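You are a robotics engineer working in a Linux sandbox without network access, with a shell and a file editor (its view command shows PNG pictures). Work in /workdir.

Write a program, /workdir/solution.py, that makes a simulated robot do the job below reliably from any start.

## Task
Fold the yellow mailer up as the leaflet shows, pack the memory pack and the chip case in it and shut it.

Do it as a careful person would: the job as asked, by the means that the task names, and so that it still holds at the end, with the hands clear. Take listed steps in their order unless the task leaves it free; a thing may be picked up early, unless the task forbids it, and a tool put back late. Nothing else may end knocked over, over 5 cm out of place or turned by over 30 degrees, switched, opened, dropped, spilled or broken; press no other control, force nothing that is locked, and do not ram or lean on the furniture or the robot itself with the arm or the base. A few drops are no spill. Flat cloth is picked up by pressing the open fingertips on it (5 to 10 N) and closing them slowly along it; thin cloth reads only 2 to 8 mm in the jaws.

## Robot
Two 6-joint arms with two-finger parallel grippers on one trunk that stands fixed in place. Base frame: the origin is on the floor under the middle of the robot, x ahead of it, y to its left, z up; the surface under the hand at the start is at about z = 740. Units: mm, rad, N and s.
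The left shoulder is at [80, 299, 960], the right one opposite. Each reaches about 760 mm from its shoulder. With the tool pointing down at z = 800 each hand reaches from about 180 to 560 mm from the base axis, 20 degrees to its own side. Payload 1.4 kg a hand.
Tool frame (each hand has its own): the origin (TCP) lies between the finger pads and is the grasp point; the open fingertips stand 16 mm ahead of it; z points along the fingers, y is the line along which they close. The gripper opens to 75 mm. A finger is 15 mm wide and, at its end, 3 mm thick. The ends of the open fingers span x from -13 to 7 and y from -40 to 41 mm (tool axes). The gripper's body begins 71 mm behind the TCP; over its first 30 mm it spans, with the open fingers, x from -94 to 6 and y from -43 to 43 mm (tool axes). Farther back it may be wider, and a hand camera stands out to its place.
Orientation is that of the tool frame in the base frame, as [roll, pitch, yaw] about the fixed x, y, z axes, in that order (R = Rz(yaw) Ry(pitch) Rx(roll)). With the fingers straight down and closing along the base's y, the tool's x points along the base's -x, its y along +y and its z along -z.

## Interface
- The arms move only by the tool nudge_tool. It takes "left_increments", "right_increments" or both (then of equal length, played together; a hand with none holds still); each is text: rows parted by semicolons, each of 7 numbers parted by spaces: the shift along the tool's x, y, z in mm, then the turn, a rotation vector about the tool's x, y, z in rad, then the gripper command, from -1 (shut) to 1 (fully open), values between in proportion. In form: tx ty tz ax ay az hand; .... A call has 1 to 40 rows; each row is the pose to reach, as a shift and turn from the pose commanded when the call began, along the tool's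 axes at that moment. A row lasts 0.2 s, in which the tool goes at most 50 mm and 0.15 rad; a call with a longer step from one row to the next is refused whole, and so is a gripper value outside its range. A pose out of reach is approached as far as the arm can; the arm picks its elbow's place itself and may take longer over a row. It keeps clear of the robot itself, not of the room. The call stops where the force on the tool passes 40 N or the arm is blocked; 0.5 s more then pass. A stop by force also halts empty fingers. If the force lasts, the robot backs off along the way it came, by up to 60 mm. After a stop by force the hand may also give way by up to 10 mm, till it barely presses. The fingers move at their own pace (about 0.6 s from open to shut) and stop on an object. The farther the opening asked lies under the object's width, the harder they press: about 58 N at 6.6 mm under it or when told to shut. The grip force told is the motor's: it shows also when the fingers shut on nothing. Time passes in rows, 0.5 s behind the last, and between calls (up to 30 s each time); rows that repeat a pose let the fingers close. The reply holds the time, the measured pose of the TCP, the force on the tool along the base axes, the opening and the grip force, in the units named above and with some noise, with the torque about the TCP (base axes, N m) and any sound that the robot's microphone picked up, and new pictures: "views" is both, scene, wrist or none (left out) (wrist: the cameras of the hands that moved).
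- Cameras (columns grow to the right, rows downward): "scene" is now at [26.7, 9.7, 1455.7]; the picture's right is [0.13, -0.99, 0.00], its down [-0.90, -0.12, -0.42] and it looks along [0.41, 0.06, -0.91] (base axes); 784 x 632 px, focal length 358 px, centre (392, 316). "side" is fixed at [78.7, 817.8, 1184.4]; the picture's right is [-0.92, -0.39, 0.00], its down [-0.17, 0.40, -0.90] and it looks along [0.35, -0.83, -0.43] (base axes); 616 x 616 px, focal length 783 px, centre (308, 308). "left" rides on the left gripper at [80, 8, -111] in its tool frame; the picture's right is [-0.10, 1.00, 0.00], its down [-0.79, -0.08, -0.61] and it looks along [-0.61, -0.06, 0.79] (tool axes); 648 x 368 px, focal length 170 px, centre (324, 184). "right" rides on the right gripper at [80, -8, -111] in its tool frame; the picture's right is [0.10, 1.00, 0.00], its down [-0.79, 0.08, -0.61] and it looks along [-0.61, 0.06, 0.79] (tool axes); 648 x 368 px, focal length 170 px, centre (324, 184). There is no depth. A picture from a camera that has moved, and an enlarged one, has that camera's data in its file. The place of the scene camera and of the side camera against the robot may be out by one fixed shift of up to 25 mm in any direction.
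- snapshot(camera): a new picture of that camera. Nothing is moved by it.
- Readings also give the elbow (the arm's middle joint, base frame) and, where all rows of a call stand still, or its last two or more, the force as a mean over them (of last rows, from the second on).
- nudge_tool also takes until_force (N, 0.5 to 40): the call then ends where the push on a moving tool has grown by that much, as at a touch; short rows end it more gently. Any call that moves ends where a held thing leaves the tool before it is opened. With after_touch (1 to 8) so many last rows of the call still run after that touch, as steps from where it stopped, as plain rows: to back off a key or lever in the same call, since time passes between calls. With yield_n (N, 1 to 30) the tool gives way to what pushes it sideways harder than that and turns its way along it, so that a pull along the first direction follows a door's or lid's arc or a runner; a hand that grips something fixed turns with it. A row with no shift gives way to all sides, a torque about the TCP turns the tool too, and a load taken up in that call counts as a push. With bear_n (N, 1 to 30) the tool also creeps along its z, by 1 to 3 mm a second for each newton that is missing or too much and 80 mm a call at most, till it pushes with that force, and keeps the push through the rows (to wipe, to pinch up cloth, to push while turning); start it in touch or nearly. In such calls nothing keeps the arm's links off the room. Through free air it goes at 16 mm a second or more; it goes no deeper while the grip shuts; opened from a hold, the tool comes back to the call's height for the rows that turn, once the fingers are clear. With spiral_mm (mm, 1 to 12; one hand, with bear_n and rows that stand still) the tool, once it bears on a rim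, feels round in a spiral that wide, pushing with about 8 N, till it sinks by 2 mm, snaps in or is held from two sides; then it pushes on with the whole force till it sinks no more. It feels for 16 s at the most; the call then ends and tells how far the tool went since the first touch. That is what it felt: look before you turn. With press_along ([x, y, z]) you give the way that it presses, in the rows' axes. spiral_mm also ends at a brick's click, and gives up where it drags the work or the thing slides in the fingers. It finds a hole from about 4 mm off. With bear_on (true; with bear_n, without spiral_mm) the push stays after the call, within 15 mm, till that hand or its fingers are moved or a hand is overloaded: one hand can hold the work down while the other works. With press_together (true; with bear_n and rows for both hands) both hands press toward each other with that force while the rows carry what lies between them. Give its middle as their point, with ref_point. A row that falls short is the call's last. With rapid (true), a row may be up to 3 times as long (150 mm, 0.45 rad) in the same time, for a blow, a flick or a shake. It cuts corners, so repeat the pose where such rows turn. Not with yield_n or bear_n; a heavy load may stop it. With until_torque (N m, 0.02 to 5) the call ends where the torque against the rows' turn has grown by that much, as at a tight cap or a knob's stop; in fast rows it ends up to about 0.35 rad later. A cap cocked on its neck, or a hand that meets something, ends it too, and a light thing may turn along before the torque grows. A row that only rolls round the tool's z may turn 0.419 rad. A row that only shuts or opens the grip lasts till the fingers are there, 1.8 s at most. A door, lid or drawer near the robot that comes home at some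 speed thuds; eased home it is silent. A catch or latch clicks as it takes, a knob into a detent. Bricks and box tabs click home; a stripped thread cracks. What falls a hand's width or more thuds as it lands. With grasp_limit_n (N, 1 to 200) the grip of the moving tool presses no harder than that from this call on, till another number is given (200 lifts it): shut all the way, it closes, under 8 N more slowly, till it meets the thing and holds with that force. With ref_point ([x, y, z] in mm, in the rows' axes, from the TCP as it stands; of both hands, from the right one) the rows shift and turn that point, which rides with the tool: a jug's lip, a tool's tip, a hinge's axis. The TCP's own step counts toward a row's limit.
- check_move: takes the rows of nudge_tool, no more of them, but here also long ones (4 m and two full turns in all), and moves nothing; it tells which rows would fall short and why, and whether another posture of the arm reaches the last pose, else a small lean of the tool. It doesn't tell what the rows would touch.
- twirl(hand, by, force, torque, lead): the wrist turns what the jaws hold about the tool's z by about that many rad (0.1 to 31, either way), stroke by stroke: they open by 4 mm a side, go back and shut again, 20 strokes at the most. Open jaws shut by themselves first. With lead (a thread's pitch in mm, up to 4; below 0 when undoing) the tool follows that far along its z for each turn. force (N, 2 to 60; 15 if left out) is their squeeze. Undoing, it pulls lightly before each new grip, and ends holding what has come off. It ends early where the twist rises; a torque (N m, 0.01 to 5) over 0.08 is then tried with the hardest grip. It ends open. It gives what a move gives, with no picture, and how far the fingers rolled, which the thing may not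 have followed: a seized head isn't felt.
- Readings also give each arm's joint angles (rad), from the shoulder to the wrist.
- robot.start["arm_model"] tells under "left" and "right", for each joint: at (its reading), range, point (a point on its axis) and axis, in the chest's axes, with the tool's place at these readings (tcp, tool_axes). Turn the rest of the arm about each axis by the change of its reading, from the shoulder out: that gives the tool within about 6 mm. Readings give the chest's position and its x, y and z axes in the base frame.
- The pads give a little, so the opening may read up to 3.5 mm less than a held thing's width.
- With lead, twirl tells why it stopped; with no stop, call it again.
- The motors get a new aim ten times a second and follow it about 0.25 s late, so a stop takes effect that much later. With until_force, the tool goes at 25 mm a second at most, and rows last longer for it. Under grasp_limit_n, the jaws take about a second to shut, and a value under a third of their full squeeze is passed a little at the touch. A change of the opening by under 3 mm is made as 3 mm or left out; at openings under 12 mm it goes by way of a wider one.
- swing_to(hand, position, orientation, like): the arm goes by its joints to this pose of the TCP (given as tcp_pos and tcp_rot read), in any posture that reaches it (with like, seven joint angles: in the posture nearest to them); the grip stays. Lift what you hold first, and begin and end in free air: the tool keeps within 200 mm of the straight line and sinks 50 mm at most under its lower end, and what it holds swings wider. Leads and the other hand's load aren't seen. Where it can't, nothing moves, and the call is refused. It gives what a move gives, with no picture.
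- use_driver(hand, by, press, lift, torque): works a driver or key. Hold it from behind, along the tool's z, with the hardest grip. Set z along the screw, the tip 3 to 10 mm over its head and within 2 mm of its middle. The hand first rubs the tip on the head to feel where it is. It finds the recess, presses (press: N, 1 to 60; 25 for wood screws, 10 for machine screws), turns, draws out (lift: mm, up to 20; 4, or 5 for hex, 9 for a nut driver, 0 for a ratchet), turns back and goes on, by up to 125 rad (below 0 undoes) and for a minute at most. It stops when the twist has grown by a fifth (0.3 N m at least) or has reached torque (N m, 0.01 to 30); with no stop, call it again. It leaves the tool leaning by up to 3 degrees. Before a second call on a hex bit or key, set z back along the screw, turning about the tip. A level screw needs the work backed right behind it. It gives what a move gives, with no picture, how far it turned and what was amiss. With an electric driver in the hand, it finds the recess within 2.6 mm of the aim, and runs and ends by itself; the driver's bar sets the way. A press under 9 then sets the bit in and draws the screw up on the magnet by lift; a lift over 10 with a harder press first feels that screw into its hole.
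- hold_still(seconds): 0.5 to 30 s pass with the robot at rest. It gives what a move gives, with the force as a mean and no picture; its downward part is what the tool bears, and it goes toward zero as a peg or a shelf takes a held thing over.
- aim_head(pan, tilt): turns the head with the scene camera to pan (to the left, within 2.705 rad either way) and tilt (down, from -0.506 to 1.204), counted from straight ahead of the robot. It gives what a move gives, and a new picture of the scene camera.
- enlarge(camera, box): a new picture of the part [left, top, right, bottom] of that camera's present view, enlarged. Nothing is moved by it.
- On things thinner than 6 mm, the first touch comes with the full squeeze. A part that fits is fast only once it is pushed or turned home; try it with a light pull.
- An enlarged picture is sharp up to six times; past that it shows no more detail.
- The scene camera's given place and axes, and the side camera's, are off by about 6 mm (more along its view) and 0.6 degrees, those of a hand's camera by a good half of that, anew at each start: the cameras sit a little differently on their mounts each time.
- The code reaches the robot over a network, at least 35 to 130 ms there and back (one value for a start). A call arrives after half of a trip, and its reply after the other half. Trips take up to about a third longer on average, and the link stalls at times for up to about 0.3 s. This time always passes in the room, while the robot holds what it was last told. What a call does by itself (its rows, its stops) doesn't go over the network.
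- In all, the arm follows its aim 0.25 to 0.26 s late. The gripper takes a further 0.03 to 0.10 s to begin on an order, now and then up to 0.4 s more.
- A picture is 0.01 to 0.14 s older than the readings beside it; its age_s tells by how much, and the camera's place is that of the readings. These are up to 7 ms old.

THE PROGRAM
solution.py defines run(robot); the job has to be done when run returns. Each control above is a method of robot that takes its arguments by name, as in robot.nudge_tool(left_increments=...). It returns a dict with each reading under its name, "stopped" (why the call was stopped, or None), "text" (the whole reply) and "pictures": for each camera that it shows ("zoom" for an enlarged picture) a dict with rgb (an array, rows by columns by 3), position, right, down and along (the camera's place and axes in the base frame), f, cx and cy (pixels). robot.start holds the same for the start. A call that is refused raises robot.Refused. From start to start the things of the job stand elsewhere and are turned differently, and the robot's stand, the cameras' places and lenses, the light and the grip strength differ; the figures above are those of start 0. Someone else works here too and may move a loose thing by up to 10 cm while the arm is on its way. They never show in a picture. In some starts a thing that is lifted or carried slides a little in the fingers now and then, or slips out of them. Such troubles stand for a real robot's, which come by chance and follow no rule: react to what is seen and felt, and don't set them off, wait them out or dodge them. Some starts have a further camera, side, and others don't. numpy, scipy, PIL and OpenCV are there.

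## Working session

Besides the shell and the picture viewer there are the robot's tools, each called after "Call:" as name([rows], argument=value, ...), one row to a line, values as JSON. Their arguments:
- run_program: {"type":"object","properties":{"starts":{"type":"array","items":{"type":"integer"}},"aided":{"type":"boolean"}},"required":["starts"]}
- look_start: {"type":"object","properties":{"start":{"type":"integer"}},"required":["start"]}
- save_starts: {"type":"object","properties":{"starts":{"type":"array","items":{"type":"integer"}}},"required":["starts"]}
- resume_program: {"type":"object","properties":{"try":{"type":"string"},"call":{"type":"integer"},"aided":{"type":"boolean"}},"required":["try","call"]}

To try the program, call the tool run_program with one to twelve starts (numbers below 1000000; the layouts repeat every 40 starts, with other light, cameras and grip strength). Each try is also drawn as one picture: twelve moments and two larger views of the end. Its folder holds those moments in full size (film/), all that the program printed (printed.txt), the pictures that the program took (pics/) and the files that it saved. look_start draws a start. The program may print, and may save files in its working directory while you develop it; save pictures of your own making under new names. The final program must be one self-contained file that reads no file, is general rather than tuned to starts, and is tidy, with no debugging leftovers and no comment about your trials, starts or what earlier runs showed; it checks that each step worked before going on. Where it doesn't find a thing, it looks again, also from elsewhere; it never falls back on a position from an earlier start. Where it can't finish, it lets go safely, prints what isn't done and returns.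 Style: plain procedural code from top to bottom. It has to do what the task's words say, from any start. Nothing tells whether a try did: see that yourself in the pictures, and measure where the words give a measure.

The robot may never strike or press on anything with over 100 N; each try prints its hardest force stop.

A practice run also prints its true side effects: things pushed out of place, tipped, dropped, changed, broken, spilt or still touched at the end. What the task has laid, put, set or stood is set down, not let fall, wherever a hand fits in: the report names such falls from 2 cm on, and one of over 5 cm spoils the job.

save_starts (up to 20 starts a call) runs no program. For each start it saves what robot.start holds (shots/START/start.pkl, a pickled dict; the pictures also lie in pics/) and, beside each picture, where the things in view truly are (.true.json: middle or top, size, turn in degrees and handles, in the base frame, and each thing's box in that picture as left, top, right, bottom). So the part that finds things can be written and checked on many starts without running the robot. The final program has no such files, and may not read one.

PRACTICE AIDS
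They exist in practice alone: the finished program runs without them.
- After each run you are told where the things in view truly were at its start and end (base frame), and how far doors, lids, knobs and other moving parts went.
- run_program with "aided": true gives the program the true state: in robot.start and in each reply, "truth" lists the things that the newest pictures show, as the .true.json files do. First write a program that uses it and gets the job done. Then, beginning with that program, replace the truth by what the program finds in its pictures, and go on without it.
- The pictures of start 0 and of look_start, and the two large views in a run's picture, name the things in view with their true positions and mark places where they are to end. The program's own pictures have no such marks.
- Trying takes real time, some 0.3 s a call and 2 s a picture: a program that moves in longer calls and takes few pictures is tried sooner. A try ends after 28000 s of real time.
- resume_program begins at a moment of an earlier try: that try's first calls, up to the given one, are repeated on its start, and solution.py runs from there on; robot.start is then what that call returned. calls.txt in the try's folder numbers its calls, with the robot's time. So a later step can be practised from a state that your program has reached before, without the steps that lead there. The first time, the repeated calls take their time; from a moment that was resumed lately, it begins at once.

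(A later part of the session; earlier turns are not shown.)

```bash
cd /workdir; cat src/a_base.py src/b_model.py
```

```text
"""Fold the yellow mailer, pack the memory pack and the chip case in it and shut it.

The flat blank serves as the target on which the cameras and the soft arms are calibrated. It is then slid in front
of the robot and folded crease by crease, each one far enough to stay. After every step a model of the mailer is
fitted to a picture, and a step that has not worked is done again.
"""

import re
from collections import namedtuple
from itertools import product

import cv2
import numpy as np
from scipy.ndimage import map_coordinates
from scipy.optimize import least_squares
from scipy.spatial.transform import Rotation

HANDS = ("left", "right")
OTHER = dict(left="right", right="left")
SIDE = dict(left=-1, right=1)
TABLE_Z = 740.0
CARD = 2.8
# Per item: its size, the mix of log colours by which it stands out and the least contrast that this has to give;
# the hand that takes it, that hand's lean and its place along the item; its place, turn and tilt in the mailer.
ITEMS = {
    "memory pack": dict(size=(120, 36, 16), tint=(1, -1.5, 0.5), contrast=0.035,
                        hand="left", lean=15, along=5, place=(0, 7, 1.4), turn=180, tilt=16),
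    "chip case": dict(size=(72, 48, 17), tint=(-1, 0, 0), contrast=0.2,
                      hand="right", lean=30, along=10, place=(0, 6, 17.4), turn=-90, tilt=0)}

arms = {}    # per hand: kinematics, calibration and the state of its command
world = {}   # the robot, the scene camera and what is known of the mailer


class Trouble(Exception):
    """A step did not go as planned."""


# ---------------------------------------------------------------- geometry

def unit(v):
    return np.asarray(v, float) / np.linalg.norm(v)


def pose(position, rotation=np.eye(3)):
    T = np.eye(4)
    T[:3, :3] = rotation
    T[:3, 3] = position
    return T


def spin(rotation_vector):
    return cv2.Rodrigues(np.asarray(rotation_vector, float))[0]


def rotvec(rotation):
    return Rotation.from_matrix(rotation).as_rotvec()


def twist(x):
    return pose(x[:3], spin(x[3:6]))


def about(point, axis, angle):
    R = spin(np.asarray(axis, float) * angle)
    return pose(point - R @ point, R)


def flat_pose(x, y, yaw, height=CARD / 2):
    return twist([x, y, TABLE_Z + height, 0, 0, np.radians(yaw)])


def yaw_of(T):
    return np.degrees(np.arctan2(T[1, 0], T[0, 0]))


def inverse(T):
    return pose(-T[:3, :3].T @ T[:3, 3], T[:3, :3].T)


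def carry(T, points):
    return np.asarray(points, float) @ T[:3, :3].T + T[:3, 3]


def difference(A, B):
    """The shift and turn that lead from B to A."""
    return np.r_[A[:3, 3] - B[:3, 3], rotvec(A[:3, :3] @ B[:3, :3].T)]


def close(A, B, distance, degrees):
    d = difference(A, B)
    return np.linalg.norm(d[:3]) < distance and np.linalg.norm(d[3:]) < np.radians(degrees)


def blend(A, B, t):
    d = difference(B, A) * t
    return pose(A[:3, 3] + d[:3], spin(d[3:]) @ A[:3, :3])


# ---------------------------------------------------------------- arms
# A hand's pose is that of the end of its fingertips, with the tool's axes.
# A stance is such a pose, the push to give there (force and moment) and the opening of the jaws.

Stance = namedtuple("Stance", "pose push jaws")

JOINTS = [0, 1, 3, 4, 5, 6]
TIP = pose([0.5, 0, 16])
USUAL_POSTURE = np.array([0.3, 0.6, 1.5, 0.8, 1.57, 0.0])
NO_PUSH = np.zeros(6)
OPEN = 75.0
# A joint moves only while its command leads it by its friction, and gives under load like a spring.
FRICTION = np.array([7.0, 16.5, 16.0, 15.0, 14.5, 14.0]) / 1000
FRICTION_AT_REACH = np.array([0.0, 15.0, 0.0, 0.0, 0.0, 0.0]) / 1000
SAG = np.array([0.0, -3.2, -3.2, -0.6, -1.0, 0.5]) / 1000
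STIFFNESS = np.array([80.0, 80.0, 80.0, 10.0, 10.0, 10.0]) * 1000
MOST_TRIM = np.array([0.04, 0.04, 0.04, 0.12, 0.12, 0.05])


def joint_chain(arm, q):
    """The TCP's pose at these joint angles, and its Jacobian."""
    T = np.eye(4)
    axes, points = [], []
    for axis, point, angle in zip(arm["axes"], arm["points"], q - arm["at"]):
        axes.append(T[:3, :3] @ axis)
        points.append(carry(T, point))
        T = T @ about(point, axis, angle)
    T = T @ arm["tcp"]
    return T, np.vstack([np.cross(axes, T[:3, 3] - points).T, np.transpose(axes)])


def solve_chain(arm, T, q):
    """Joint angles near q that put the TCP at T, or None."""
    weight = np.array([1, 1, 1, 300, 300, 300])
    for _ in range(60):
        now, jacobian = joint_chain(arm, q)
        error = difference(T, now) * weight
        if np.abs(error).max() < 0.02:
            return q
        jacobian = jacobian * weight[:, None]
        step = np.linalg.solve(jacobian.T @ jacobian + 4 * np.eye(6), jacobian.T @ error)
        q = q + step * min(1, 0.3 / np.abs(step).max())
    return None


def tip_at(arm, q):
    """Where the fingertips truly are at these joint readings."""
    return arm["base"] @ joint_chain(arm, q + arm["offsets"])[0] @ TIP


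def joints_for(arm, T, q=USUAL_POSTURE):
    """The joint readings near q at which the fingertips truly are at T, or None out of reach."""
    q = solve_chain(arm, inverse(arm["base"]) @ T @ inverse(TIP), q + arm["offsets"])
    if q is None:
        return None
    q = q - arm["offsets"]
    if np.any(q < arm["range"][:, 0] + 0.04) or np.any(q > arm["range"][:, 1] - 0.04) or q[2] < 0.3:
        return None
    return q


def tip(hand):
    return tip_at(arms[hand], arms[hand]["q"])


def aim(hand):
    """The stance that the hand was last sent to, without its push."""
    return Stance(tip_at(arms[hand], arms[hand]["goal"]), NO_PUSH, arms[hand]["jaws"])


def take_readings(reply):
    for hand, arm in arms.items():
        read = pose(reply[hand + "_tcp_pos"], Rotation.from_euler("xyz", reply[hand + "_tcp_rot"]).as_matrix())
        rough = np.array(reply[hand + "_joint angles"])[JOINTS]
        q = solve_chain(arm, read, rough)
        arm.update(q=rough if q is None else q, gap=reply[hand + "_finger_gap"])
    world["clicks"] += len(re.findall(r"heard:.*click", reply["text"]))
    return reply


def relax(*hands):
    """Take the place where a hand has got to as its goal."""
    for hand in hands:
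        arms[hand].update(goal=arms[hand]["q"], slack=np.zeros(6), trim=np.zeros(6))


def set_up_arms(robot):
    start = robot.start
    world.update(robot=robot, clicks=0, packed={})
    chest = pose(start["chest position"], Rotation.from_matrix(np.transpose(start["chest axes"])).as_matrix())
    for hand, side in SIDE.items():
        model = start["arm_model"][hand]
        camera_axes = [[0.098 * side, -0.787, -0.609], [0.995, 0.077 * side, 0.06 * side], [0, -0.612, 0.791]]
        bracket = inverse(TIP) @ pose([80.4, -7.8 * side, -111], Rotation.from_matrix(camera_axes).as_matrix())
        arms[hand] = dict(
            axes=np.array([chest[:3, :3] @ unit(model["axis"][j]) for j in JOINTS]),
            points=carry(chest, model["point"])[JOINTS],
            at=np.array(model["at"])[JOINTS],
            range=np.array(model["range"])[JOINTS],
            tcp=chest @ pose(model["tcp"], Rotation.from_matrix(np.transpose(model["tool_axes"])).as_matrix()),
            bracket=bracket, mount=bracket, base=np.eye(4), offsets=np.zeros(6), sightings=[], touches=[],
            push=NO_PUSH, jaws=OPEN)
    take_readings(start)
    relax(*HANDS)
    for arm in arms.values():
        arm["command"] = np.r_[arm["q"], 1]


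def renew_commands():
    """Rows count from the commanded pose, which a stop leaves uncertain; this sets it anew. For free air only."""
    for hand, arm in arms.items():
        T = joint_chain(arm, arm["command"][:6])[0]
        take_readings(world["robot"].swing_to(
            hand=hand, position=T[:3, 3].tolist(), orientation=Rotation.from_matrix(T[:3, :3]).as_euler("xyz").tolist(),
            like=np.insert(arm["q"], 2, 0).tolist()))


def commanded_step(hand, start, end):
    return inverse(joint_chain(arms[hand], start[:6])[0]) @ joint_chain(arms[hand], end[:6])[0]


def in_short_steps(rows):
    """These rows (per hand, six joint angles and the gripper command), with more put in where steps are long."""
    last, short = {hand: arms[hand]["command"] for hand in rows[0]}, []
    for row in rows:
        steps = [commanded_step(hand, last[hand], row[hand]) for hand in row]
        size = max(max(np.linalg.norm(T[:3, 3]) / 46, np.linalg.norm(rotvec(T[:3, :3])) / 0.14) for T in steps)
        parts = int(size) + 1
        for k in range(1, parts + 1):
            short.append({hand: last[hand] + (row[hand] - last[hand]) * k / parts for hand in row})
        last = row
    return short


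def send(rows, options):
    """Send rows to the robot in as few calls as it takes."""
    while rows:
        rows = in_short_steps(rows)
        texts, taken = {hand: [] for hand in rows[0]}, 0
        for row in rows[:40]:
            moves = {hand: commanded_step(hand, arms[hand]["command"], row[hand]) for hand in row}
            if any(np.linalg.norm(rotvec(T[:3, :3])) > 2.4 for T in moves.values()):
                break
            for hand, T in moves.items():
                texts[hand].append(" ".join("%.5f" % x for x in (*T[:3, 3], *rotvec(T[:3, :3]), row[hand][6])))
            taken += 1
        increments = {hand + "_increments": ";".join(text) for hand, text in texts.items()}
        reply = take_readings(world["robot"].nudge_tool(**increments, **options))
        if not reply["stopped"] and "out of reach" not in reply["text"]:
            for hand, command in rows[taken - 1].items():
                arms[hand]["command"] = command
            rows = rows[taken:]
            continue
        # A stop sets the command of both arms back to where they are.
        standing = {hand: arm["command"] for hand, arm in arms.items()}
        let_go = re.search(r"row (\d+).*held thing left", reply["text"])
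        done = min(int(let_go[1]) if let_go else 0, len(rows) - 1)
        for hand, arm in arms.items():
            arm["command"] = np.r_[arm["q"], rows[done].get(hand, standing[hand])[6]]
        if not let_go:
            relax(*HANDS)
            for arm in arms.values():
                arm["push"] = NO_PUSH
            raise Trouble("the arms were stopped (%s)" % (reply["stopped"] or "out of reach"))
        rows = [{**standing, **row} for row in rows[done:]]


def play(paths, repeats=1, **options):
    """Run joint paths (per hand, one entry a row), leading each joint by its friction and by the push wanted."""
    rows = [{} for _ in range(max(len(path) for path in paths.values()) + repeats)]
    for hand, path in paths.items():
        arm = arms[hand]
        for row, (q, push, jaws) in zip(rows, path + [path[-1]] * len(rows)):
            arm.update(slack=np.clip(arm["slack"] + (q - arm["goal"]) / 0.002, -1, 1), goal=q, push=push, jaws=jaws)
            T, jacobian = joint_chain(arm, q + arm["offsets"])
            torque = jacobian.T @ np.r_[push[:3], push[3:] + np.cross(T[:3, :3] @ TIP[:3, 3], push[:3])]
            friction = (FRICTION + FRICTION_AT_REACH * np.sin(q[1])) * arm["slack"]
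            row[hand] = np.r_[q + SAG + arm["trim"] + friction + torque / STIFFNESS, 2 * jaws / OPEN - 1]
    send(rows, options)


def reachable_joints(hand, T, q=USUAL_POSTURE):
    q = joints_for(arms[hand], T, q)
    if q is None:
        raise Trouble("the %s hand cannot reach %s" % (hand, np.round(T[:3, 3])))
    return q


def straight(hand, way, speed):
    """The joint path that takes a hand straight through these stances at this speed (mm/s)."""
    q, path = arms[hand]["goal"], []
    last = aim(hand)._replace(push=arms[hand]["push"])
    for step in way:
        d, more_push = difference(step.pose, last.pose), step.push - last.push
        length = max(np.linalg.norm(d[:3]), 150 * np.linalg.norm(d[3:]), 2 * np.linalg.norm(more_push[:3]))
        count = int(length / (0.2 * speed)) + 1
        for t in np.arange(1, count + 1) / count:
            q = reachable_joints(hand, blend(last.pose, step.pose, t), q)
            path.append((q, last.push + more_push * t, last.jaws + (step.jaws - last.jaws) * t))
        last = step
    return path


def move(ways, speed=120):
    """Move one hand or both, each through its list of stances."""
    play({hand: straight(hand, way, speed) for hand, way in ways.items()})


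def go(hand, way, speed=120):
    move({hand: way}, speed)


def swing(stances):
    """Move one hand or both to a stance by the joints; for free air only."""
    paths = {}
    for hand, target in stances.items():
        start, end = arms[hand]["goal"], reachable_joints(hand, target.pose)
        count = int(np.max(np.abs(end - start) / [0.09, 0.09, 0.11, 0.13, 0.13, 0.13])) + 2
        paths[hand] = [(q, NO_PUSH, target.jaws) for q in np.linspace(start, end, count + 1)[1:]]
    play(paths)


def follow(ways, speed=60):
    """Go through stances one by one, making up for what the load holds a hand back."""
    for steps in zip(*ways.values()):
        move({hand: [step] for hand, step in zip(ways, steps)}, speed)
        for hand in ways:
            arm = arms[hand]
            arm["trim"] = np.clip(arm["trim"] + 0.7 * (arm["goal"] - arm["q"]), -MOST_TRIM, MOST_TRIM)


def drop_trim(hand):
    arms[hand]["trim"] = np.zeros(6)


def settle(hand):
    """Bring a hand that is in free air exactly to where it was sent."""
    arm = arms[hand]
    for _ in range(4):
        if close(aim(hand).pose, tip(hand), 0.8, 5):
            return
        error = arm["goal"] - arm["q"]
        back = (error * arm["slack"] < 0.001) & (np.abs(error) > 0.0015)
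        arm["trim"] = np.where(back, 0.5 * error, arm["trim"] + error)
        arm["slack"] = np.where(back, 0.85 * np.sign(error), arm["slack"])
        play({hand: [(arm["goal"], NO_PUSH, arm["jaws"])]})


def grip(hand, jaws, force=200):
    play({hand: [(arms[hand]["goal"], arms[hand]["push"], jaws)]}, repeats=3, grasp_limit_n=force)


def wait(seconds):
    take_readings(world["robot"].hold_still(seconds=seconds))


# ---------------------------------------------------------------- the mailer
# Mailer frame: origin in the middle of the floor, u to the right, v toward the lid, z up.

def both_halves(half):
    return half + [(-u, v) for u, v in half[::-1]]


def mailer_panels():
    """Each panel's parent, a point of its crease, the way it leads off from there and its flat outline."""
    panels = {
        "floor": (None, None, None, both_halves([(90.8, -51.5), (90.8, 51.5)])),
        "front": ("floor", (0, -51.5), (0, -1),
                  both_halves([(0, -101), (7, -103.5), (10, -110.3), (87.5, -110.3), (87.5, -51.5)])),
        "back": ("floor", (0, 51.5), (0, 1), both_halves([(87.5, 51.5), (87.5, 110.6)])),
        "lid": ("back", (0, 110.6), (0, 1), both_halves([(79.2, 110.6), (79.2, 210.4)])),
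        "tuck": ("lid", (0, 210.4), (0, 1),
                 both_halves([(74.7, 210.4), (74.7, 240.6), (72.6, 250.2), (63.9, 259.3), (53.7, 262.2)]))}
    ear = [(87.5, 54.5), (130.3, 54.5), (134.4, 58.6), (134.4, 92.3), (109.5, 106.6), (87.5, 108.3)]
    flaps = {
        "front ear": ("front", 87.5, [(u, -v) for u, v in ear[::-1]]),
        "back ear": ("back", 87.5, ear),
        "wing": ("lid", 79.2, [(79.2, 112.8), (87.9, 114.1), (97.1, 118.1), (107.5, 126.2), (118, 138), (129, 154.5),
                               (129, 185.4), (79.2, 202.9)]),
        "outer": ("floor", 90.8, [(90.8, -52.9), (149.8, -52.9), (149.8, 52.9), (90.8, 52.9)]),
        "top": ("outer", 149.8, [(149.8, -49), (156.5, -49), (156.5, 49), (149.8, 49)]),
        "inner": ("top", 156.5, [(156.5, -49), (212.9, -45.8), (212.9, -10), (216.5, -9), (216.5, 9), (212.9, 10),
                                 (212.9, 45.8), (156.5, 49)])}
    for hand, side in zip(HANDS, (-1, 1)):
        for name, (parent, u, outline) in flaps.items():
            panels[hand + " " + name] = (parent if parent in panels else hand + " " + parent, (side * u, 0), (side, 0),
                                         [(side * u, v) for u, v in outline[::side]])
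    return panels


PANELS = mailer_panels()


def panel_poses(folds):
    """What carries each panel from the flat blank to its place at these folds (degrees), in the mailer frame."""
    poses = {}
    for name, (parent, point, way, _) in PANELS.items():
        poses[name] = np.eye(4) if parent is None else poses[parent] @ about(
            np.array([*point, 0.0]), [way[1], -way[0], 0], np.radians(folds[name]))
    return poses


def free_edges():
    """Points along the free edges of the flat blank, and the way that each edge runs with the card on its left."""
    runs = [
        [(10, -110.3), (87.5, -110.3)],
        [(87.5, -108.3), (109.5, -106.6), (134.4, -92.3), (134.4, -58.6), (130.3, -54.5)],
        [(134, -52.9), (149.8, -52.9)], [(149.8, -49), (212.9, -45.8), (212.9, -10.5)],
        [(212.9, 10.5), (212.9, 45.8), (149.8, 49)], [(149.8, 52.9), (134, 52.9)],
        [(130.3, 54.5), (134.4, 58.6), (134.4, 92.3), (109.5, 106.6), (87.5, 108.3)],
        [(80, 112.8), (87.9, 114.1), (97.1, 118.1), (107.5, 126.2), (118, 138), (129, 154.5), (129, 185.4),
         (80, 202.9)],
        [(74.7, 210.4), (74.7, 240.6), (72.6, 250.2), (63.9, 259.3), (53.7, 262.2), (0, 262.2)],
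        [(81.6, -10.8), (81.6, 10.8), (86.2, 10.8), (86.2, -10.8), (81.6, -10.8)]]
    points, tangents = [], []
    for corners in runs:
        for a, b in zip(np.array(corners), np.array(corners[1:])):
            count = max(1, int(np.linalg.norm(b - a) / 4))
            for side in (1, -1):
                for t in (np.arange(count) + 0.5) / count:
                    points.append([*((a + t * (b - a)) * [side, 1]), CARD / 2])
                    tangents.append([*(unit(b - a) * [1, side]), 0])
    return np.array(points), np.array(tangents)


BLANK_POINTS, BLANK_TANGENTS = free_edges()


# ---------------------------------------------------------------- stances
# Stances are written in the mailer frame as for the right hand, and mirrored for the left.

U, V, UP = np.eye(3)
FRONT_CREASE, BACK_CREASE, SIDE_CREASE = -51.5 * V, 51.5 * V, 90.8 * U
WORK = flat_pose(380, 0, -90)       # where the mailer is folded
ASKEW = flat_pose(380, 0, -43)      # where both hands have room for the first fold


def ray(way, angle):
    """The level direction way, raised by this angle (degrees)."""
    return way * np.cos(np.radians(angle)) + UP * np.sin(np.radians(angle))


def bearing(angle):
    return U * np.cos(np.radians(angle)) + V * np.sin(np.radians(angle))


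def leaning(lean, toward, camera):
    """The axes of a hand that leans from upright toward one bearing, with its camera toward another."""
    z = -ray(bearing(toward), 90 - lean)
    y = unit(np.cross(z, bearing(camera)))
    return np.c_[np.cross(y, z), y, z]


def stance(hand, point, axes, push=(0, 0, 0), jaws=0, finger=0, lever=(0, 0, 0), frame=None):
    """With finger 1 or -1 that finger is on the point, not the middle; the push acts lever away from there."""
    frame = world["box"] if frame is None else frame
    pad = finger * jaws / 2 * axes[:, 1]
    T, force, moment = pose(point - pad, axes), np.array(push, float), np.cross(pad + lever, push)
    if hand == "left":
        T = np.diag([-1, 1, 1, 1]) @ T @ np.diag([1, -1, 1, 1])
        force, moment = force * [-1, 1, 1], moment * [1, -1, -1]
    return Stance(frame @ T, np.r_[frame[:3, :3] @ force, frame[:3, :3] @ moment], jaws)


def moved(hand, start, *shifts):
    """Stances without push that lie by these shifts off another."""
    shifts = [world["box"][:3, :3] @ (np.array(shift, float) * [SIDE[hand], 1, 1]) for shift in shifts]
    return [Stance(pose(shift) @ start.pose, NO_PUSH, start.jaws) for shift in shifts]


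def drawn_back(start, distance):
    """The stance without push that lies this far back along the fingers."""
    return Stance(start.pose @ pose([0, 0, -distance]), NO_PUSH, start.jaws)


def rest(*hands):
    """Swing hands out to the sides, clear of the scene camera's view."""
    swing({hand: stance(hand, [385, -150, 190], leaning(0, 0, -90), frame=WORK) for hand in hands})


def approach(hand, target, *shifts):
    """Come from rest toward a stance, by way of places that lie by these shifts off it."""
    first, *others = moved(hand, target, *shifts)
    swing({hand: first})
    if others:
        go(hand, others)


def leave(hand, *shifts):
    """Stop pushing and go back to rest, by way of places that lie by these shifts off the present one."""
    drop_trim(hand)
    go(hand, moved(hand, aim(hand), (0, 0, 0), *shifts))
    rest(hand)
```

Call:
run_program(starts=[220,221,222,223,224,225,226,227,228,229,230,231])

```text
start 220: the program ran to its end; ended at 1013 s after 482 calls; force stops 0; side effects: none; picture: runs/130_start220/film.png
truly, at the start (base frame, mm): yellow mailer middle [488.0, -157.0, 741.0], turned -56.0 degrees; memory pack middle [450.0, 270.0, 748.0], turned 15.0 degrees; yellow mailer inside top [492.0, -155.0, 743.0], turned -56.0 degrees; chip case middle [481.0, -391.0, 748.0], turned 30.0 degrees; yellow mailer right front ear middle [483.0, -293.0, 741.0], turned to -0.0 degrees (shut 90.0, open 0.0)
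truly, at the end (base frame, mm): yellow mailer middle [377.0, 5.0, 741.0], turned -90.0 degrees; memory pack middle [386.0, 1.0, 751.0], turned -91.0 degrees; yellow mailer inside top [381.0, 5.0, 743.0], turned -90.0 degrees; chip case middle [382.0, 5.0, 767.0], turned 0.0 degrees; yellow mailer left wall top middle [377.0, 93.0, 800.0], turned to 94.1 degrees (shut 90.0, open 0.0); yellow mailer left front ear middle [348.0, 93.0, 770.0], turned to 89.4 degrees (shut 90.0, open 0.0); yellow mailer right wall top middle [376.0, -83.0, 800.0], turned to 92.0 degrees (shut 90.0, open 0.0); yellow mailer right front ear middle [347.0, -82.0, 770.0], turned to 89.4 degrees (shut 90.0, open 0.0); yellow mailer left outer wall middle [377.0, 96.0, 771.0], turned to 89.6 degrees (shut 90.0, open 0.0); yellow mailer right outer wall middle [376.0, -86.0, 771.0], turned to 89.5 degrees (shut 90.0, open 0.0); yellow mailer left inner wall middle [377.0, 89.0, 771.0], turned to 85.2 degrees (shut 90.0, open 0.0); yellow mailer left lid wing middle [378.0, 84.0, 777.0], turned to 92.7 degrees (shut 90.0, open 0.0); yellow mailer right inner wall middle [376.0, -79.0, 772.0], turned to 87.3 degrees (shut 90.0, open 0.0); yellow mailer right lid wing middle [377.0, -75.0, 777.0], turned to 89.0 degrees (shut 90.0, open 0.0); yellow mailer left back ear middle [405.0, 93.0, 769.0], turned to 89.5 degrees (shut 90.0, open 0.0); yellow mailer front wall middle [325.0, 5.0, 771.0], turned to 89.2 degrees (shut 90.0, open 0.0)
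truly, parts that move: yellow mailer right front ear turns from 90 (shut) to 0 (open) degrees: -0 at the start, -24.8 to 154.9 on the way, 89.4 at the end; yellow mailer front wall turns from 90 (shut) to 0 (open) degrees: 0 at the start, -5.2 to 147.5 on the way, 89.2 at the end; yellow mailer left front ear turns from 90 (shut) to 0 (open) degrees: -0 at the start, -24.8 to 159.7 on the way, 89.4 at the end; yellow mailer right outer wall turns from 90 (shut) to 0 (open) degrees: -0 at the start, -0.1 to 90.4 on the way, 89.5 at the end; yellow mailer right wall top turns from 90 (shut) to 0 (open) degrees: -0 at the start, -0.3 to 92.6 on the way, 92 at the end; yellow mailer right inner wall turns from 90 (shut) to 0 (open) degrees: -0 at the start, -0 to 111 on the way, 87.3 at the end; yellow mailer left outer wall turns from 90 (shut) to 0 (open) degrees: -0 at the start, -0.1 to 90.5 on the way, 89.6 at the end; yellow mailer left wall top turns from 90 (shut) to 0 (open) degrees: -0 at the start, -0 to 94.9 on the way, 94.1 at the end
The mailer is folded, packed and shut.

start 221: the program ran to its end; ended at 1009 s after 471 calls; force stops 0; side effects: none; picture: runs/130_start221/film.png
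truly, at the start (base frame, mm): yellow mailer middle [374.0, 102.0, 741.0], turned -52.0 degrees; memory pack middle [344.0, 418.0, 748.0], turned -29.0 degrees; yellow mailer inside top [377.0, 104.0, 743.0], turned -52.0 degrees; chip case middle [379.0, -225.0, 748.0], turned 2.0 degrees; yellow mailer front wall middle [310.0, 53.0, 741.0], turned to 0.0 degrees (shut 90.0, open 0.0); yellow mailer right front ear middle [378.0, -34.0, 741.0], turned to -0.0 degrees (shut 90.0, open 0.0); yellow mailer left wall top middle [280.0, 223.0, 741.0], turned to -0.0 degrees (shut 90.0, open 0.0); yellow mailer left inner wall middle [261.0, 249.0, 741.0], turned to -0.0 degrees (shut 90.0, open 0.0); yellow mailer left outer wall middle [300.0, 197.0, 741.0], turned to -0.0 degrees (shut 90.0, open 0.0); yellow mailer left back ear middle [370.0, 238.0, 741.0], turned to 0.0 degrees (shut 90.0, open 0.0); yellow mailer left front ear middle [244.0, 140.0, 741.0], turned to -0.0 degrees (shut 90.0, open 0.0); yellow mailer left lid wing middle [439.0, 280.0, 741.0], turned to 0.0 degrees (shut 90.0, open 0.0); yellow mailer right outer wall middle [448.0, 7.0, 741.0], turned to -0.0 degrees (shut 90.0, open 0.0); yellow mailer right wall top middle [468.0, -19.0, 741.0], turned to -0.0 degrees (shut 90.0, open 0.0); yellow mailer back wall middle [438.0, 152.0, 741.0], turned to -0.0 degrees (shut 90.0, open 0.0); yellow mailer right inner wall middle [487.0, -45.0, 741.0], turned to -0.0 degrees (shut 90.0, open 0.0)
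truly, at the end (base frame, mm): yellow mailer middle [387.0, 9.0, 741.0], turned -91.0 degrees; memory pack middle [397.0, 8.0, 751.0], turned -93.0 degrees; yellow mailer inside top [391.0, 9.0, 743.0], turned -91.0 degrees; chip case middle [396.0, 11.0, 767.0], turned 0.0 degrees; yellow mailer left wall top middle [389.0, 97.0, 801.0], turned to 89.9 degrees (shut 90.0, open 0.0); yellow mailer left front ear middle [359.0, 97.0, 770.0], turned to 89.4 degrees (shut 90.0, open 0.0); yellow mailer right wall top middle [386.0, -78.0, 800.0], turned to 93.9 degrees (shut 90.0, open 0.0); yellow mailer right front ear middle [357.0, -78.0, 770.0], turned to 89.4 degrees (shut 90.0, open 0.0); yellow mailer left outer wall middle [389.0, 100.0, 771.0], turned to 89.5 degrees (shut 90.0, open 0.0); yellow mailer right outer wall middle [386.0, -82.0, 771.0], turned to 89.5 degrees (shut 90.0, open 0.0); yellow mailer left inner wall middle [389.0, 93.0, 772.0], turned to 89.4 degrees (shut 90.0, open 0.0); yellow mailer left lid wing middle [390.0, 89.0, 777.0], turned to 89.0 degrees (shut 90.0, open 0.0); yellow mailer right inner wall middle [386.0, -75.0, 771.0], turned to 85.3 degrees (shut 90.0, open 0.0); yellow mailer right lid wing middle [387.0, -70.0, 777.0], turned to 90.3 degrees (shut 90.0, open 0.0); yellow mailer left back ear middle [417.0, 96.0, 769.0], turned to 89.5 degrees (shut 90.0, open 0.0); yellow mailer right back ear middle [414.0, -79.0, 769.0], turned to 89.5 degrees (shut 90.0, open 0.0)
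truly, parts that move: yellow mailer front wall turns from 90 (shut) to 0 (open) degrees: 0 at the start, -4.4 to 146.7 on the way, 89.2 at the end; yellow mailer right front ear turns from 90 (shut) to 0 (open) degrees: -0 at the start, -22.6 to 154.3 on the way, 89.4 at the end; yellow mailer left wall top turns from 90 (shut) to 0 (open) degrees: -0 at the start, -0 to 90.8 on the way, 89.9 at the end; yellow mailer left inner wall turns from 90 (shut) to 0 (open) degrees: -0 at the start, -0 to 111.4 on the way, 89.4 at the end; yellow mailer left outer wall turns from 90 (shut) to 0 (open) degrees: -0 at the start, -0.2 to 90.5 on the way, 89.5 at the end; yellow mailer left back ear turns from 90 (shut) to 0 (open) degrees: 0 at the start, -36.7 to 162.8 on the way, 89.5 at the end; yellow mailer left front ear turns from 90 (shut) to 0 (open) degrees: -0 at the start, -22.6 to 160.6 on the way, 89.4 at the end; yellow mailer left lid wing turns from 90 (shut) to 0 (open) degrees: 0 at the start, 0 to 153.8 on the way, 89 at the end
The mailer is folded, packed and shut.

start 222: the program ran to its end; ended at 1075 s after 494 calls; force stops 0; side effects: none; picture: runs/130_start222/film.png
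truly, at the start (base frame, mm): yellow mailer middle [442.0, 58.0, 741.0], turned -95.0 degrees; memory pack middle [493.0, 360.0, 748.0], turned -93.0 degrees; yellow mailer inside top [446.0, 57.0, 743.0], turned -95.0 degrees; chip case middle [474.0, -277.0, 748.0], turned 13.0 degrees; yellow mailer left inner wall middle [458.0, 242.0, 741.0], turned to -0.0 degrees (shut 90.0, open 0.0); yellow mailer left wall top middle [455.0, 210.0, 741.0], turned to -0.0 degrees (shut 90.0, open 0.0); yellow mailer right inner wall middle [427.0, -127.0, 741.0], turned to -0.0 degrees (shut 90.0, open 0.0); yellow mailer left front ear middle [372.0, 174.0, 741.0], turned to -0.0 degrees (shut 90.0, open 0.0)
truly, at the end (base frame, mm): yellow mailer middle [382.0, 8.0, 741.0], turned -90.0 degrees; memory pack middle [391.0, 9.0, 751.0], turned 87.0 degrees; yellow mailer inside top [386.0, 8.0, 743.0], turned -90.0 degrees; chip case middle [391.0, 9.0, 767.0], turned 0.0 degrees; yellow mailer left wall top middle [383.0, 95.0, 800.0], turned to 91.9 degrees (shut 90.0, open 0.0); yellow mailer left front ear middle [354.0, 95.0, 770.0], turned to 89.4 degrees (shut 90.0, open 0.0); yellow mailer right wall top middle [382.0, -80.0, 800.0], turned to 94.2 degrees (shut 90.0, open 0.0); yellow mailer right front ear middle [352.0, -80.0, 770.0], turned to 89.5 degrees (shut 90.0, open 0.0); yellow mailer left outer wall middle [383.0, 99.0, 771.0], turned to 89.5 degrees (shut 90.0, open 0.0); yellow mailer right outer wall middle [382.0, -83.0, 771.0], turned to 89.6 degrees (shut 90.0, open 0.0); yellow mailer left inner wall middle [383.0, 91.0, 772.0], turned to 87.4 degrees (shut 90.0, open 0.0); yellow mailer left lid wing middle [384.0, 87.0, 777.0], turned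 to 89.0 degrees (shut 90.0, open 0.0); yellow mailer right inner wall middle [382.0, -76.0, 771.0], turned to 85.0 degrees (shut 90.0, open 0.0); yellow mailer right lid wing middle [383.0, -71.0, 777.0], turned to 92.2 degrees (shut 90.0, open 0.0); yellow mailer left back ear middle [412.0, 95.0, 769.0], turned to 89.5 degrees (shut 90.0, open 0.0); yellow mailer right back ear middle [410.0, -80.0, 769.0], turned to 89.5 degrees (shut 90.0, open 0.0)
truly, parts that move: yellow mailer left inner wall turns from 90 (shut) to 0 (open) degrees: -0 at the start, -0.1 to 110.5 on the way, 87.4 at the end; yellow mailer left wall top turns from 90 (shut) to 0 (open) degrees: -0 at the start, -0 to 92.7 on the way, 91.9 at the end; yellow mailer right inner wall turns from 90 (shut) to 0 (open) degrees: -0 at the start, -0 to 111.7 on the way, 85 at the end; yellow mailer left front ear turns from 90 (shut) to 0 (open) degrees: -0 at the start, -21.4 to 160.7 on the way, 89.4 at the end; yellow mailer left outer wall turns from 90 (shut) to 0 (open) degrees: -0 at the start, -0.1 to 90.5 on the way, 89.5 at the end; yellow mailer front wall turns from 90 (shut) to 0 (open) degrees: 0 at the start, -5 to 146.2 on the way, 89.2 at the end; yellow mailer right wall top turns from 90 (shut) to 0 (open) degrees: -0 at the start, -0.2 to 94.8 on the way, 94.2 at the end; yellow mailer right front ear turns from 90 (shut) to 0 (open) degrees: -0 at the start, -21.4 to 158.2 on the way, 89.5 at the end
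The mailer is folded, packed and shut.

start 223: the program ran to its end; ended at 1053 s after 488 calls; force stops 0; side effects: none; picture: runs/130_start223/film.png
truly, at the start (base frame, mm): yellow mailer middle [489.0, 24.0, 741.0], turned -88.0 degrees; memory pack middle [475.0, 361.0, 748.0], turned -170.0 degrees; yellow mailer inside top [493.0, 24.0, 743.0], turned -88.0 degrees; chip case middle [508.0, -269.0, 748.0], turned -2.0 degrees; yellow mailer left front ear middle [405.0, 131.0, 741.0], turned to -0.0 degrees (shut 90.0, open 0.0); yellow mailer left wall top middle [483.0, 177.0, 741.0], turned to -0.0 degrees (shut 90.0, open 0.0); yellow mailer left outer wall middle [484.0, 144.0, 741.0], turned to -0.0 degrees (shut 90.0, open 0.0); yellow mailer left inner wall middle [482.0, 209.0, 741.0], turned to -0.0 degrees (shut 90.0, open 0.0); yellow mailer front wall middle [408.0, 21.0, 741.0], turned to 0.0 degrees (shut 90.0, open 0.0); yellow mailer left back ear middle [564.0, 137.0, 741.0], turned to 0.0 degrees (shut 90.0, open 0.0); yellow mailer right front ear middle [414.0, -89.0, 741.0], turned to -0.0 degrees (shut 90.0, open 0.0); yellow mailer back wall middle [570.0, 27.0, 741.0], turned to -0.0 degrees (shut 90.0, open 0.0); yellow mailer right outer wall middle [494.0, -96.0, 741.0], turned to -0.0 degrees (shut 90.0, open 0.0); yellow mailer right wall top middle [495.0, -129.0, 741.0], turned to -0.0 degrees (shut 90.0, open 0.0); yellow mailer left lid wing middle [645.0, 131.0, 741.0], turned to 0.0 degrees (shut 90.0, open 0.0); yellow mailer right inner wall middle [497.0, -161.0, 741.0], turned to -0.0 degrees (shut 90.0, open 0.0)
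truly, at the end (base frame, mm): yellow mailer middle [381.0, -4.0, 741.0], turned -93.0 degrees; memory pack middle [388.0, -6.0, 751.0], turned 87.0 degrees; yellow mailer inside top [385.0, -5.0, 743.0], turned -93.0 degrees; chip case middle [387.0, -5.0, 767.0], turned -1.0 degrees; yellow mailer right wall top middle [376.0, -92.0, 800.0], turned to 94.1 degrees (shut 90.0, open 0.0); yellow mailer right front ear middle [347.0, -90.0, 770.0], turned to 89.4 degrees (shut 90.0, open 0.0); yellow mailer left wall top middle [385.0, 83.0, 800.0], turned to 93.0 degrees (shut 90.0, open 0.0); yellow mailer left front ear middle [355.0, 85.0, 770.0], turned to 89.4 degrees (shut 90.0, open 0.0); yellow mailer right outer wall middle [376.0, -95.0, 771.0], turned to 89.6 degrees (shut 90.0, open 0.0); yellow mailer left outer wall middle [385.0, 87.0, 771.0], turned to 89.5 degrees (shut 90.0, open 0.0); yellow mailer right inner wall middle [377.0, -88.0, 771.0], turned to 85.2 degrees (shut 90.0, open 0.0); yellow mailer right lid wing middle [378.0, -84.0, 777.0], turned to 89.3 degrees (shut 90.0, open 0.0); yellow mailer left inner wall middle [385.0, 79.0, 771.0], turned to 86.3 degrees (shut 90.0, open 0.0); yellow mailer left lid wing middle [385.0, 75.0, 777.0], turned to 89.0 degrees (shut 90.0, open 0.0); yellow mailer right back ear middle [405.0, -93.0, 769.0], turned to 89.5 degrees (shut 90.0, open 0.0); yellow mailer left back ear middle [413.0, 82.0, 769.0], turned to 89.5 degrees (shut 90.0, open 0.0)
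truly, parts that move: yellow mailer left front ear turns from 90 (shut) to 0 (open) degrees: -0 at the start, -21.8 to 155.5 on the way, 89.4 at the end; yellow mailer left wall top turns from 90 (shut) to 0 (open) degrees: -0 at the start, -0 to 93.8 on the way, 93 at the end; yellow mailer left outer wall turns from 90 (shut) to 0 (open) degrees: -0 at the start, -0.1 to 90.5 on the way, 89.5 at the end; yellow mailer left inner wall turns from 90 (shut) to 0 (open) degrees: -0 at the start, -0.1 to 111.6 on the way, 86.3 at the end; yellow mailer front wall turns from 90 (shut) to 0 (open) degrees: 0 at the start, -3.6 to 146.4 on the way, 89.2 at the end; yellow mailer left back ear turns from 90 (shut) to 0 (open) degrees: 0 at the start, -36.4 to 161.8 on the way, 89.5 at the end; yellow mailer right front ear turns from 90 (shut) to 0 (open) degrees: -0 at the start, -21.8 to 157.6 on the way, 89.4 at the end; yellow mailer back wall turns from 90 (shut) to 0 (open) degrees: -0 at the start, -0 to 150.8 on the way, 91.3 at the end
The mailer is folded, packed and shut.

start 224: the program ran to its end; ended at 980 s after 447 calls; force stops 0; side effects: none; picture: runs/130_start224/film.png
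truly, at the start (base frame, mm): yellow mailer middle [408.0, -35.0, 741.0], turned -71.0 degrees; memory pack middle [465.0, 350.0, 748.0], turned 112.0 degrees; yellow mailer inside top [412.0, -34.0, 743.0], turned -71.0 degrees; chip case middle [400.0, -305.0, 748.0], turned -8.0 degrees; yellow mailer front wall middle [332.0, -62.0, 741.0], turned to 0.0 degrees (shut 90.0, open 0.0); yellow mailer right front ear middle [370.0, -165.0, 741.0], turned to -0.0 degrees (shut 90.0, open 0.0); yellow mailer left front ear middle [297.0, 42.0, 741.0], turned to -0.0 degrees (shut 90.0, open 0.0); yellow mailer right outer wall middle [448.0, -149.0, 741.0], turned to -0.0 degrees (shut 90.0, open 0.0); yellow mailer left outer wall middle [368.0, 79.0, 741.0], turned to -0.0 degrees (shut 90.0, open 0.0); yellow mailer right wall top middle [459.0, -180.0, 741.0], turned to -0.0 degrees (shut 90.0, open 0.0); yellow mailer left wall top middle [357.0, 110.0, 741.0], turned to -0.0 degrees (shut 90.0, open 0.0); yellow mailer right inner wall middle [470.0, -210.0, 741.0], turned to -0.0 degrees (shut 90.0, open 0.0); yellow mailer back wall middle [485.0, -8.0, 741.0], turned to -0.0 degrees (shut 90.0, open 0.0); yellow mailer left inner wall middle [347.0, 140.0, 741.0], turned to -0.0 degrees (shut 90.0, open 0.0); yellow mailer right back ear middle [520.0, -112.0, 741.0], turned to 0.0 degrees (shut 90.0, open 0.0); yellow mailer left back ear middle [447.0, 95.0, 741.0], turned to 0.0 degrees (shut 90.0, open 0.0)
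truly, at the end (base frame, mm): yellow mailer middle [387.0, 2.0, 741.0], turned -89.0 degrees; memory pack middle [395.0, -2.0, 751.0], turned 89.0 degrees; yellow mailer inside top [391.0, 2.0, 743.0], turned -89.0 degrees; chip case middle [397.0, 0.0, 767.0], turned 1.0 degrees; yellow mailer left wall top middle [387.0, 90.0, 800.0], turned to 92.7 degrees (shut 90.0, open 0.0); yellow mailer left front ear middle [357.0, 90.0, 770.0], turned to 89.4 degrees (shut 90.0, open 0.0); yellow mailer right wall top middle [388.0, -86.0, 800.0], turned to 92.3 degrees (shut 90.0, open 0.0); yellow mailer right front ear middle [359.0, -86.0, 770.0], turned to 89.4 degrees (shut 90.0, open 0.0); yellow mailer left outer wall middle [387.0, 93.0, 771.0], turned to 89.5 degrees (shut 90.0, open 0.0); yellow mailer right outer wall middle [388.0, -89.0, 771.0], turned to 89.5 degrees (shut 90.0, open 0.0); yellow mailer left inner wall middle [387.0, 86.0, 772.0], turned to 86.6 degrees (shut 90.0, open 0.0); yellow mailer left lid wing middle [388.0, 82.0, 777.0], turned to 89.0 degrees (shut 90.0, open 0.0); yellow mailer right inner wall middle [388.0, -82.0, 772.0], turned to 87.0 degrees (shut 90.0, open 0.0); yellow mailer right lid wing middle [389.0, -77.0, 777.0], turned to 90.3 degrees (shut 90.0, open 0.0); yellow mailer left back ear middle [415.0, 90.0, 769.0], turned to 89.5 degrees (shut 90.0, open 0.0); yellow mailer right back ear middle [417.0, -85.0, 769.0], turned to 89.5 degrees (shut 90.0, open 0.0)
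truly, parts that move: yellow mailer front wall turns from 90 (shut) to 0 (open) degrees: 0 at the start, -4.2 to 145.8 on the way, 89.2 at the end; yellow mailer right front ear turns from 90 (shut) to 0 (open) degrees: -0 at the start, -20.5 to 154.6 on the way, 89.4 at the end; yellow mailer left front ear turns from 90 (shut) to 0 (open) degrees: -0 at the start, -20.5 to 159.4 on the way, 89.4 at the end; yellow mailer right outer wall turns from 90 (shut) to 0 (open) degrees: -0 at the start, -0.1 to 90.4 on the way, 89.5 at the end; yellow mailer left outer wall turns from 90 (shut) to 0 (open) degrees: -0 at the start, -0.2 to 90.5 on the way, 89.5 at the end; yellow mailer right wall top turns from 90 (shut) to 0 (open) degrees: -0 at the start, -0.2 to 93.2 on the way, 92.3 at the end; yellow mailer left wall top turns from 90 (shut) to 0 (open) degrees: -0 at the start, -0 to 93.8 on the way, 92.7 at the end; yellow mailer right inner wall turns from 90 (shut) to 0 (open) degrees: -0 at the start, -0 to 111.1 on the way, 87 at the end
The mailer is folded, packed and shut.

start 225: the program ran to its end; ended at 1101 s after 518 calls; force stops 0; side effects: none; picture: runs/130_start225/film.png
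truly, at the start (base frame, mm): yellow mailer middle [339.0, -38.0, 741.0], turned -89.0 degrees; memory pack middle [383.0, 314.0, 748.0], turned 81.0 degrees; yellow mailer inside top [343.0, -38.0, 743.0], turned -89.0 degrees; chip case middle [333.0, -324.0, 748.0], turned 4.0 degrees; yellow mailer right wall top middle [343.0, -191.0, 741.0], turned to -0.0 degrees (shut 90.0, open 0.0); yellow mailer right inner wall middle [344.0, -223.0, 741.0], turned to -0.0 degrees (shut 90.0, open 0.0); yellow mailer right outer wall middle [342.0, -158.0, 741.0], turned to -0.0 degrees (shut 90.0, open 0.0); yellow mailer right front ear middle [262.0, -150.0, 741.0], turned to -0.0 degrees (shut 90.0, open 0.0); yellow mailer right back ear middle [421.0, -145.0, 741.0], turned to 0.0 degrees (shut 90.0, open 0.0); yellow mailer left wall top middle [335.0, 116.0, 741.0], turned to -0.0 degrees (shut 90.0, open 0.0); yellow mailer left inner wall middle [334.0, 148.0, 741.0], turned to -0.0 degrees (shut 90.0, open 0.0); yellow mailer left outer wall middle [336.0, 83.0, 741.0], turned to -0.0 degrees (shut 90.0, open 0.0); yellow mailer left front ear middle [257.0, 70.0, 741.0], turned to -0.0 degrees (shut 90.0, open 0.0); yellow mailer right lid wing middle [502.0, -134.0, 741.0], turned to 0.0 degrees (shut 90.0, open 0.0); yellow mailer front wall middle [258.0, -40.0, 741.0], turned to 0.0 degrees (shut 90.0, open 0.0); yellow mailer back wall middle [420.0, -36.0, 741.0], turned to -0.0 degrees (shut 90.0, open 0.0)
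truly, at the end (base frame, mm): yellow mailer middle [387.0, 2.0, 741.0], turned -90.0 degrees; memory pack middle [394.0, 3.0, 751.0], turned -91.0 degrees; yellow mailer inside top [391.0, 2.0, 743.0], turned -90.0 degrees; chip case middle [395.0, 4.0, 767.0], turned 0.0 degrees; yellow mailer right wall top middle [386.0, -86.0, 800.0], turned to 93.8 degrees (shut 90.0, open 0.0); yellow mailer right front ear middle [357.0, -86.0, 770.0], turned to 89.4 degrees (shut 90.0, open 0.0); yellow mailer left wall top middle [387.0, 90.0, 800.0], turned to 92.5 degrees (shut 90.0, open 0.0); yellow mailer left front ear middle [358.0, 90.0, 770.0], turned to 89.4 degrees (shut 90.0, open 0.0); yellow mailer right outer wall middle [386.0, -89.0, 771.0], turned to 89.5 degrees (shut 90.0, open 0.0); yellow mailer left outer wall middle [387.0, 93.0, 771.0], turned to 89.5 degrees (shut 90.0, open 0.0); yellow mailer right inner wall middle [386.0, -82.0, 771.0], turned to 85.5 degrees (shut 90.0, open 0.0); yellow mailer right lid wing middle [387.0, -78.0, 777.0], turned to 89.0 degrees (shut 90.0, open 0.0); yellow mailer left inner wall middle [387.0, 86.0, 772.0], turned to 86.8 degrees (shut 90.0, open 0.0); yellow mailer left lid wing middle [388.0, 82.0, 777.0], turned to 89.0 degrees (shut 90.0, open 0.0); yellow mailer right back ear middle [414.0, -86.0, 769.0], turned to 89.5 degrees (shut 90.0, open 0.0); yellow mailer left back ear middle [416.0, 89.0, 769.0], turned to 89.5 degrees (shut 90.0, open 0.0)
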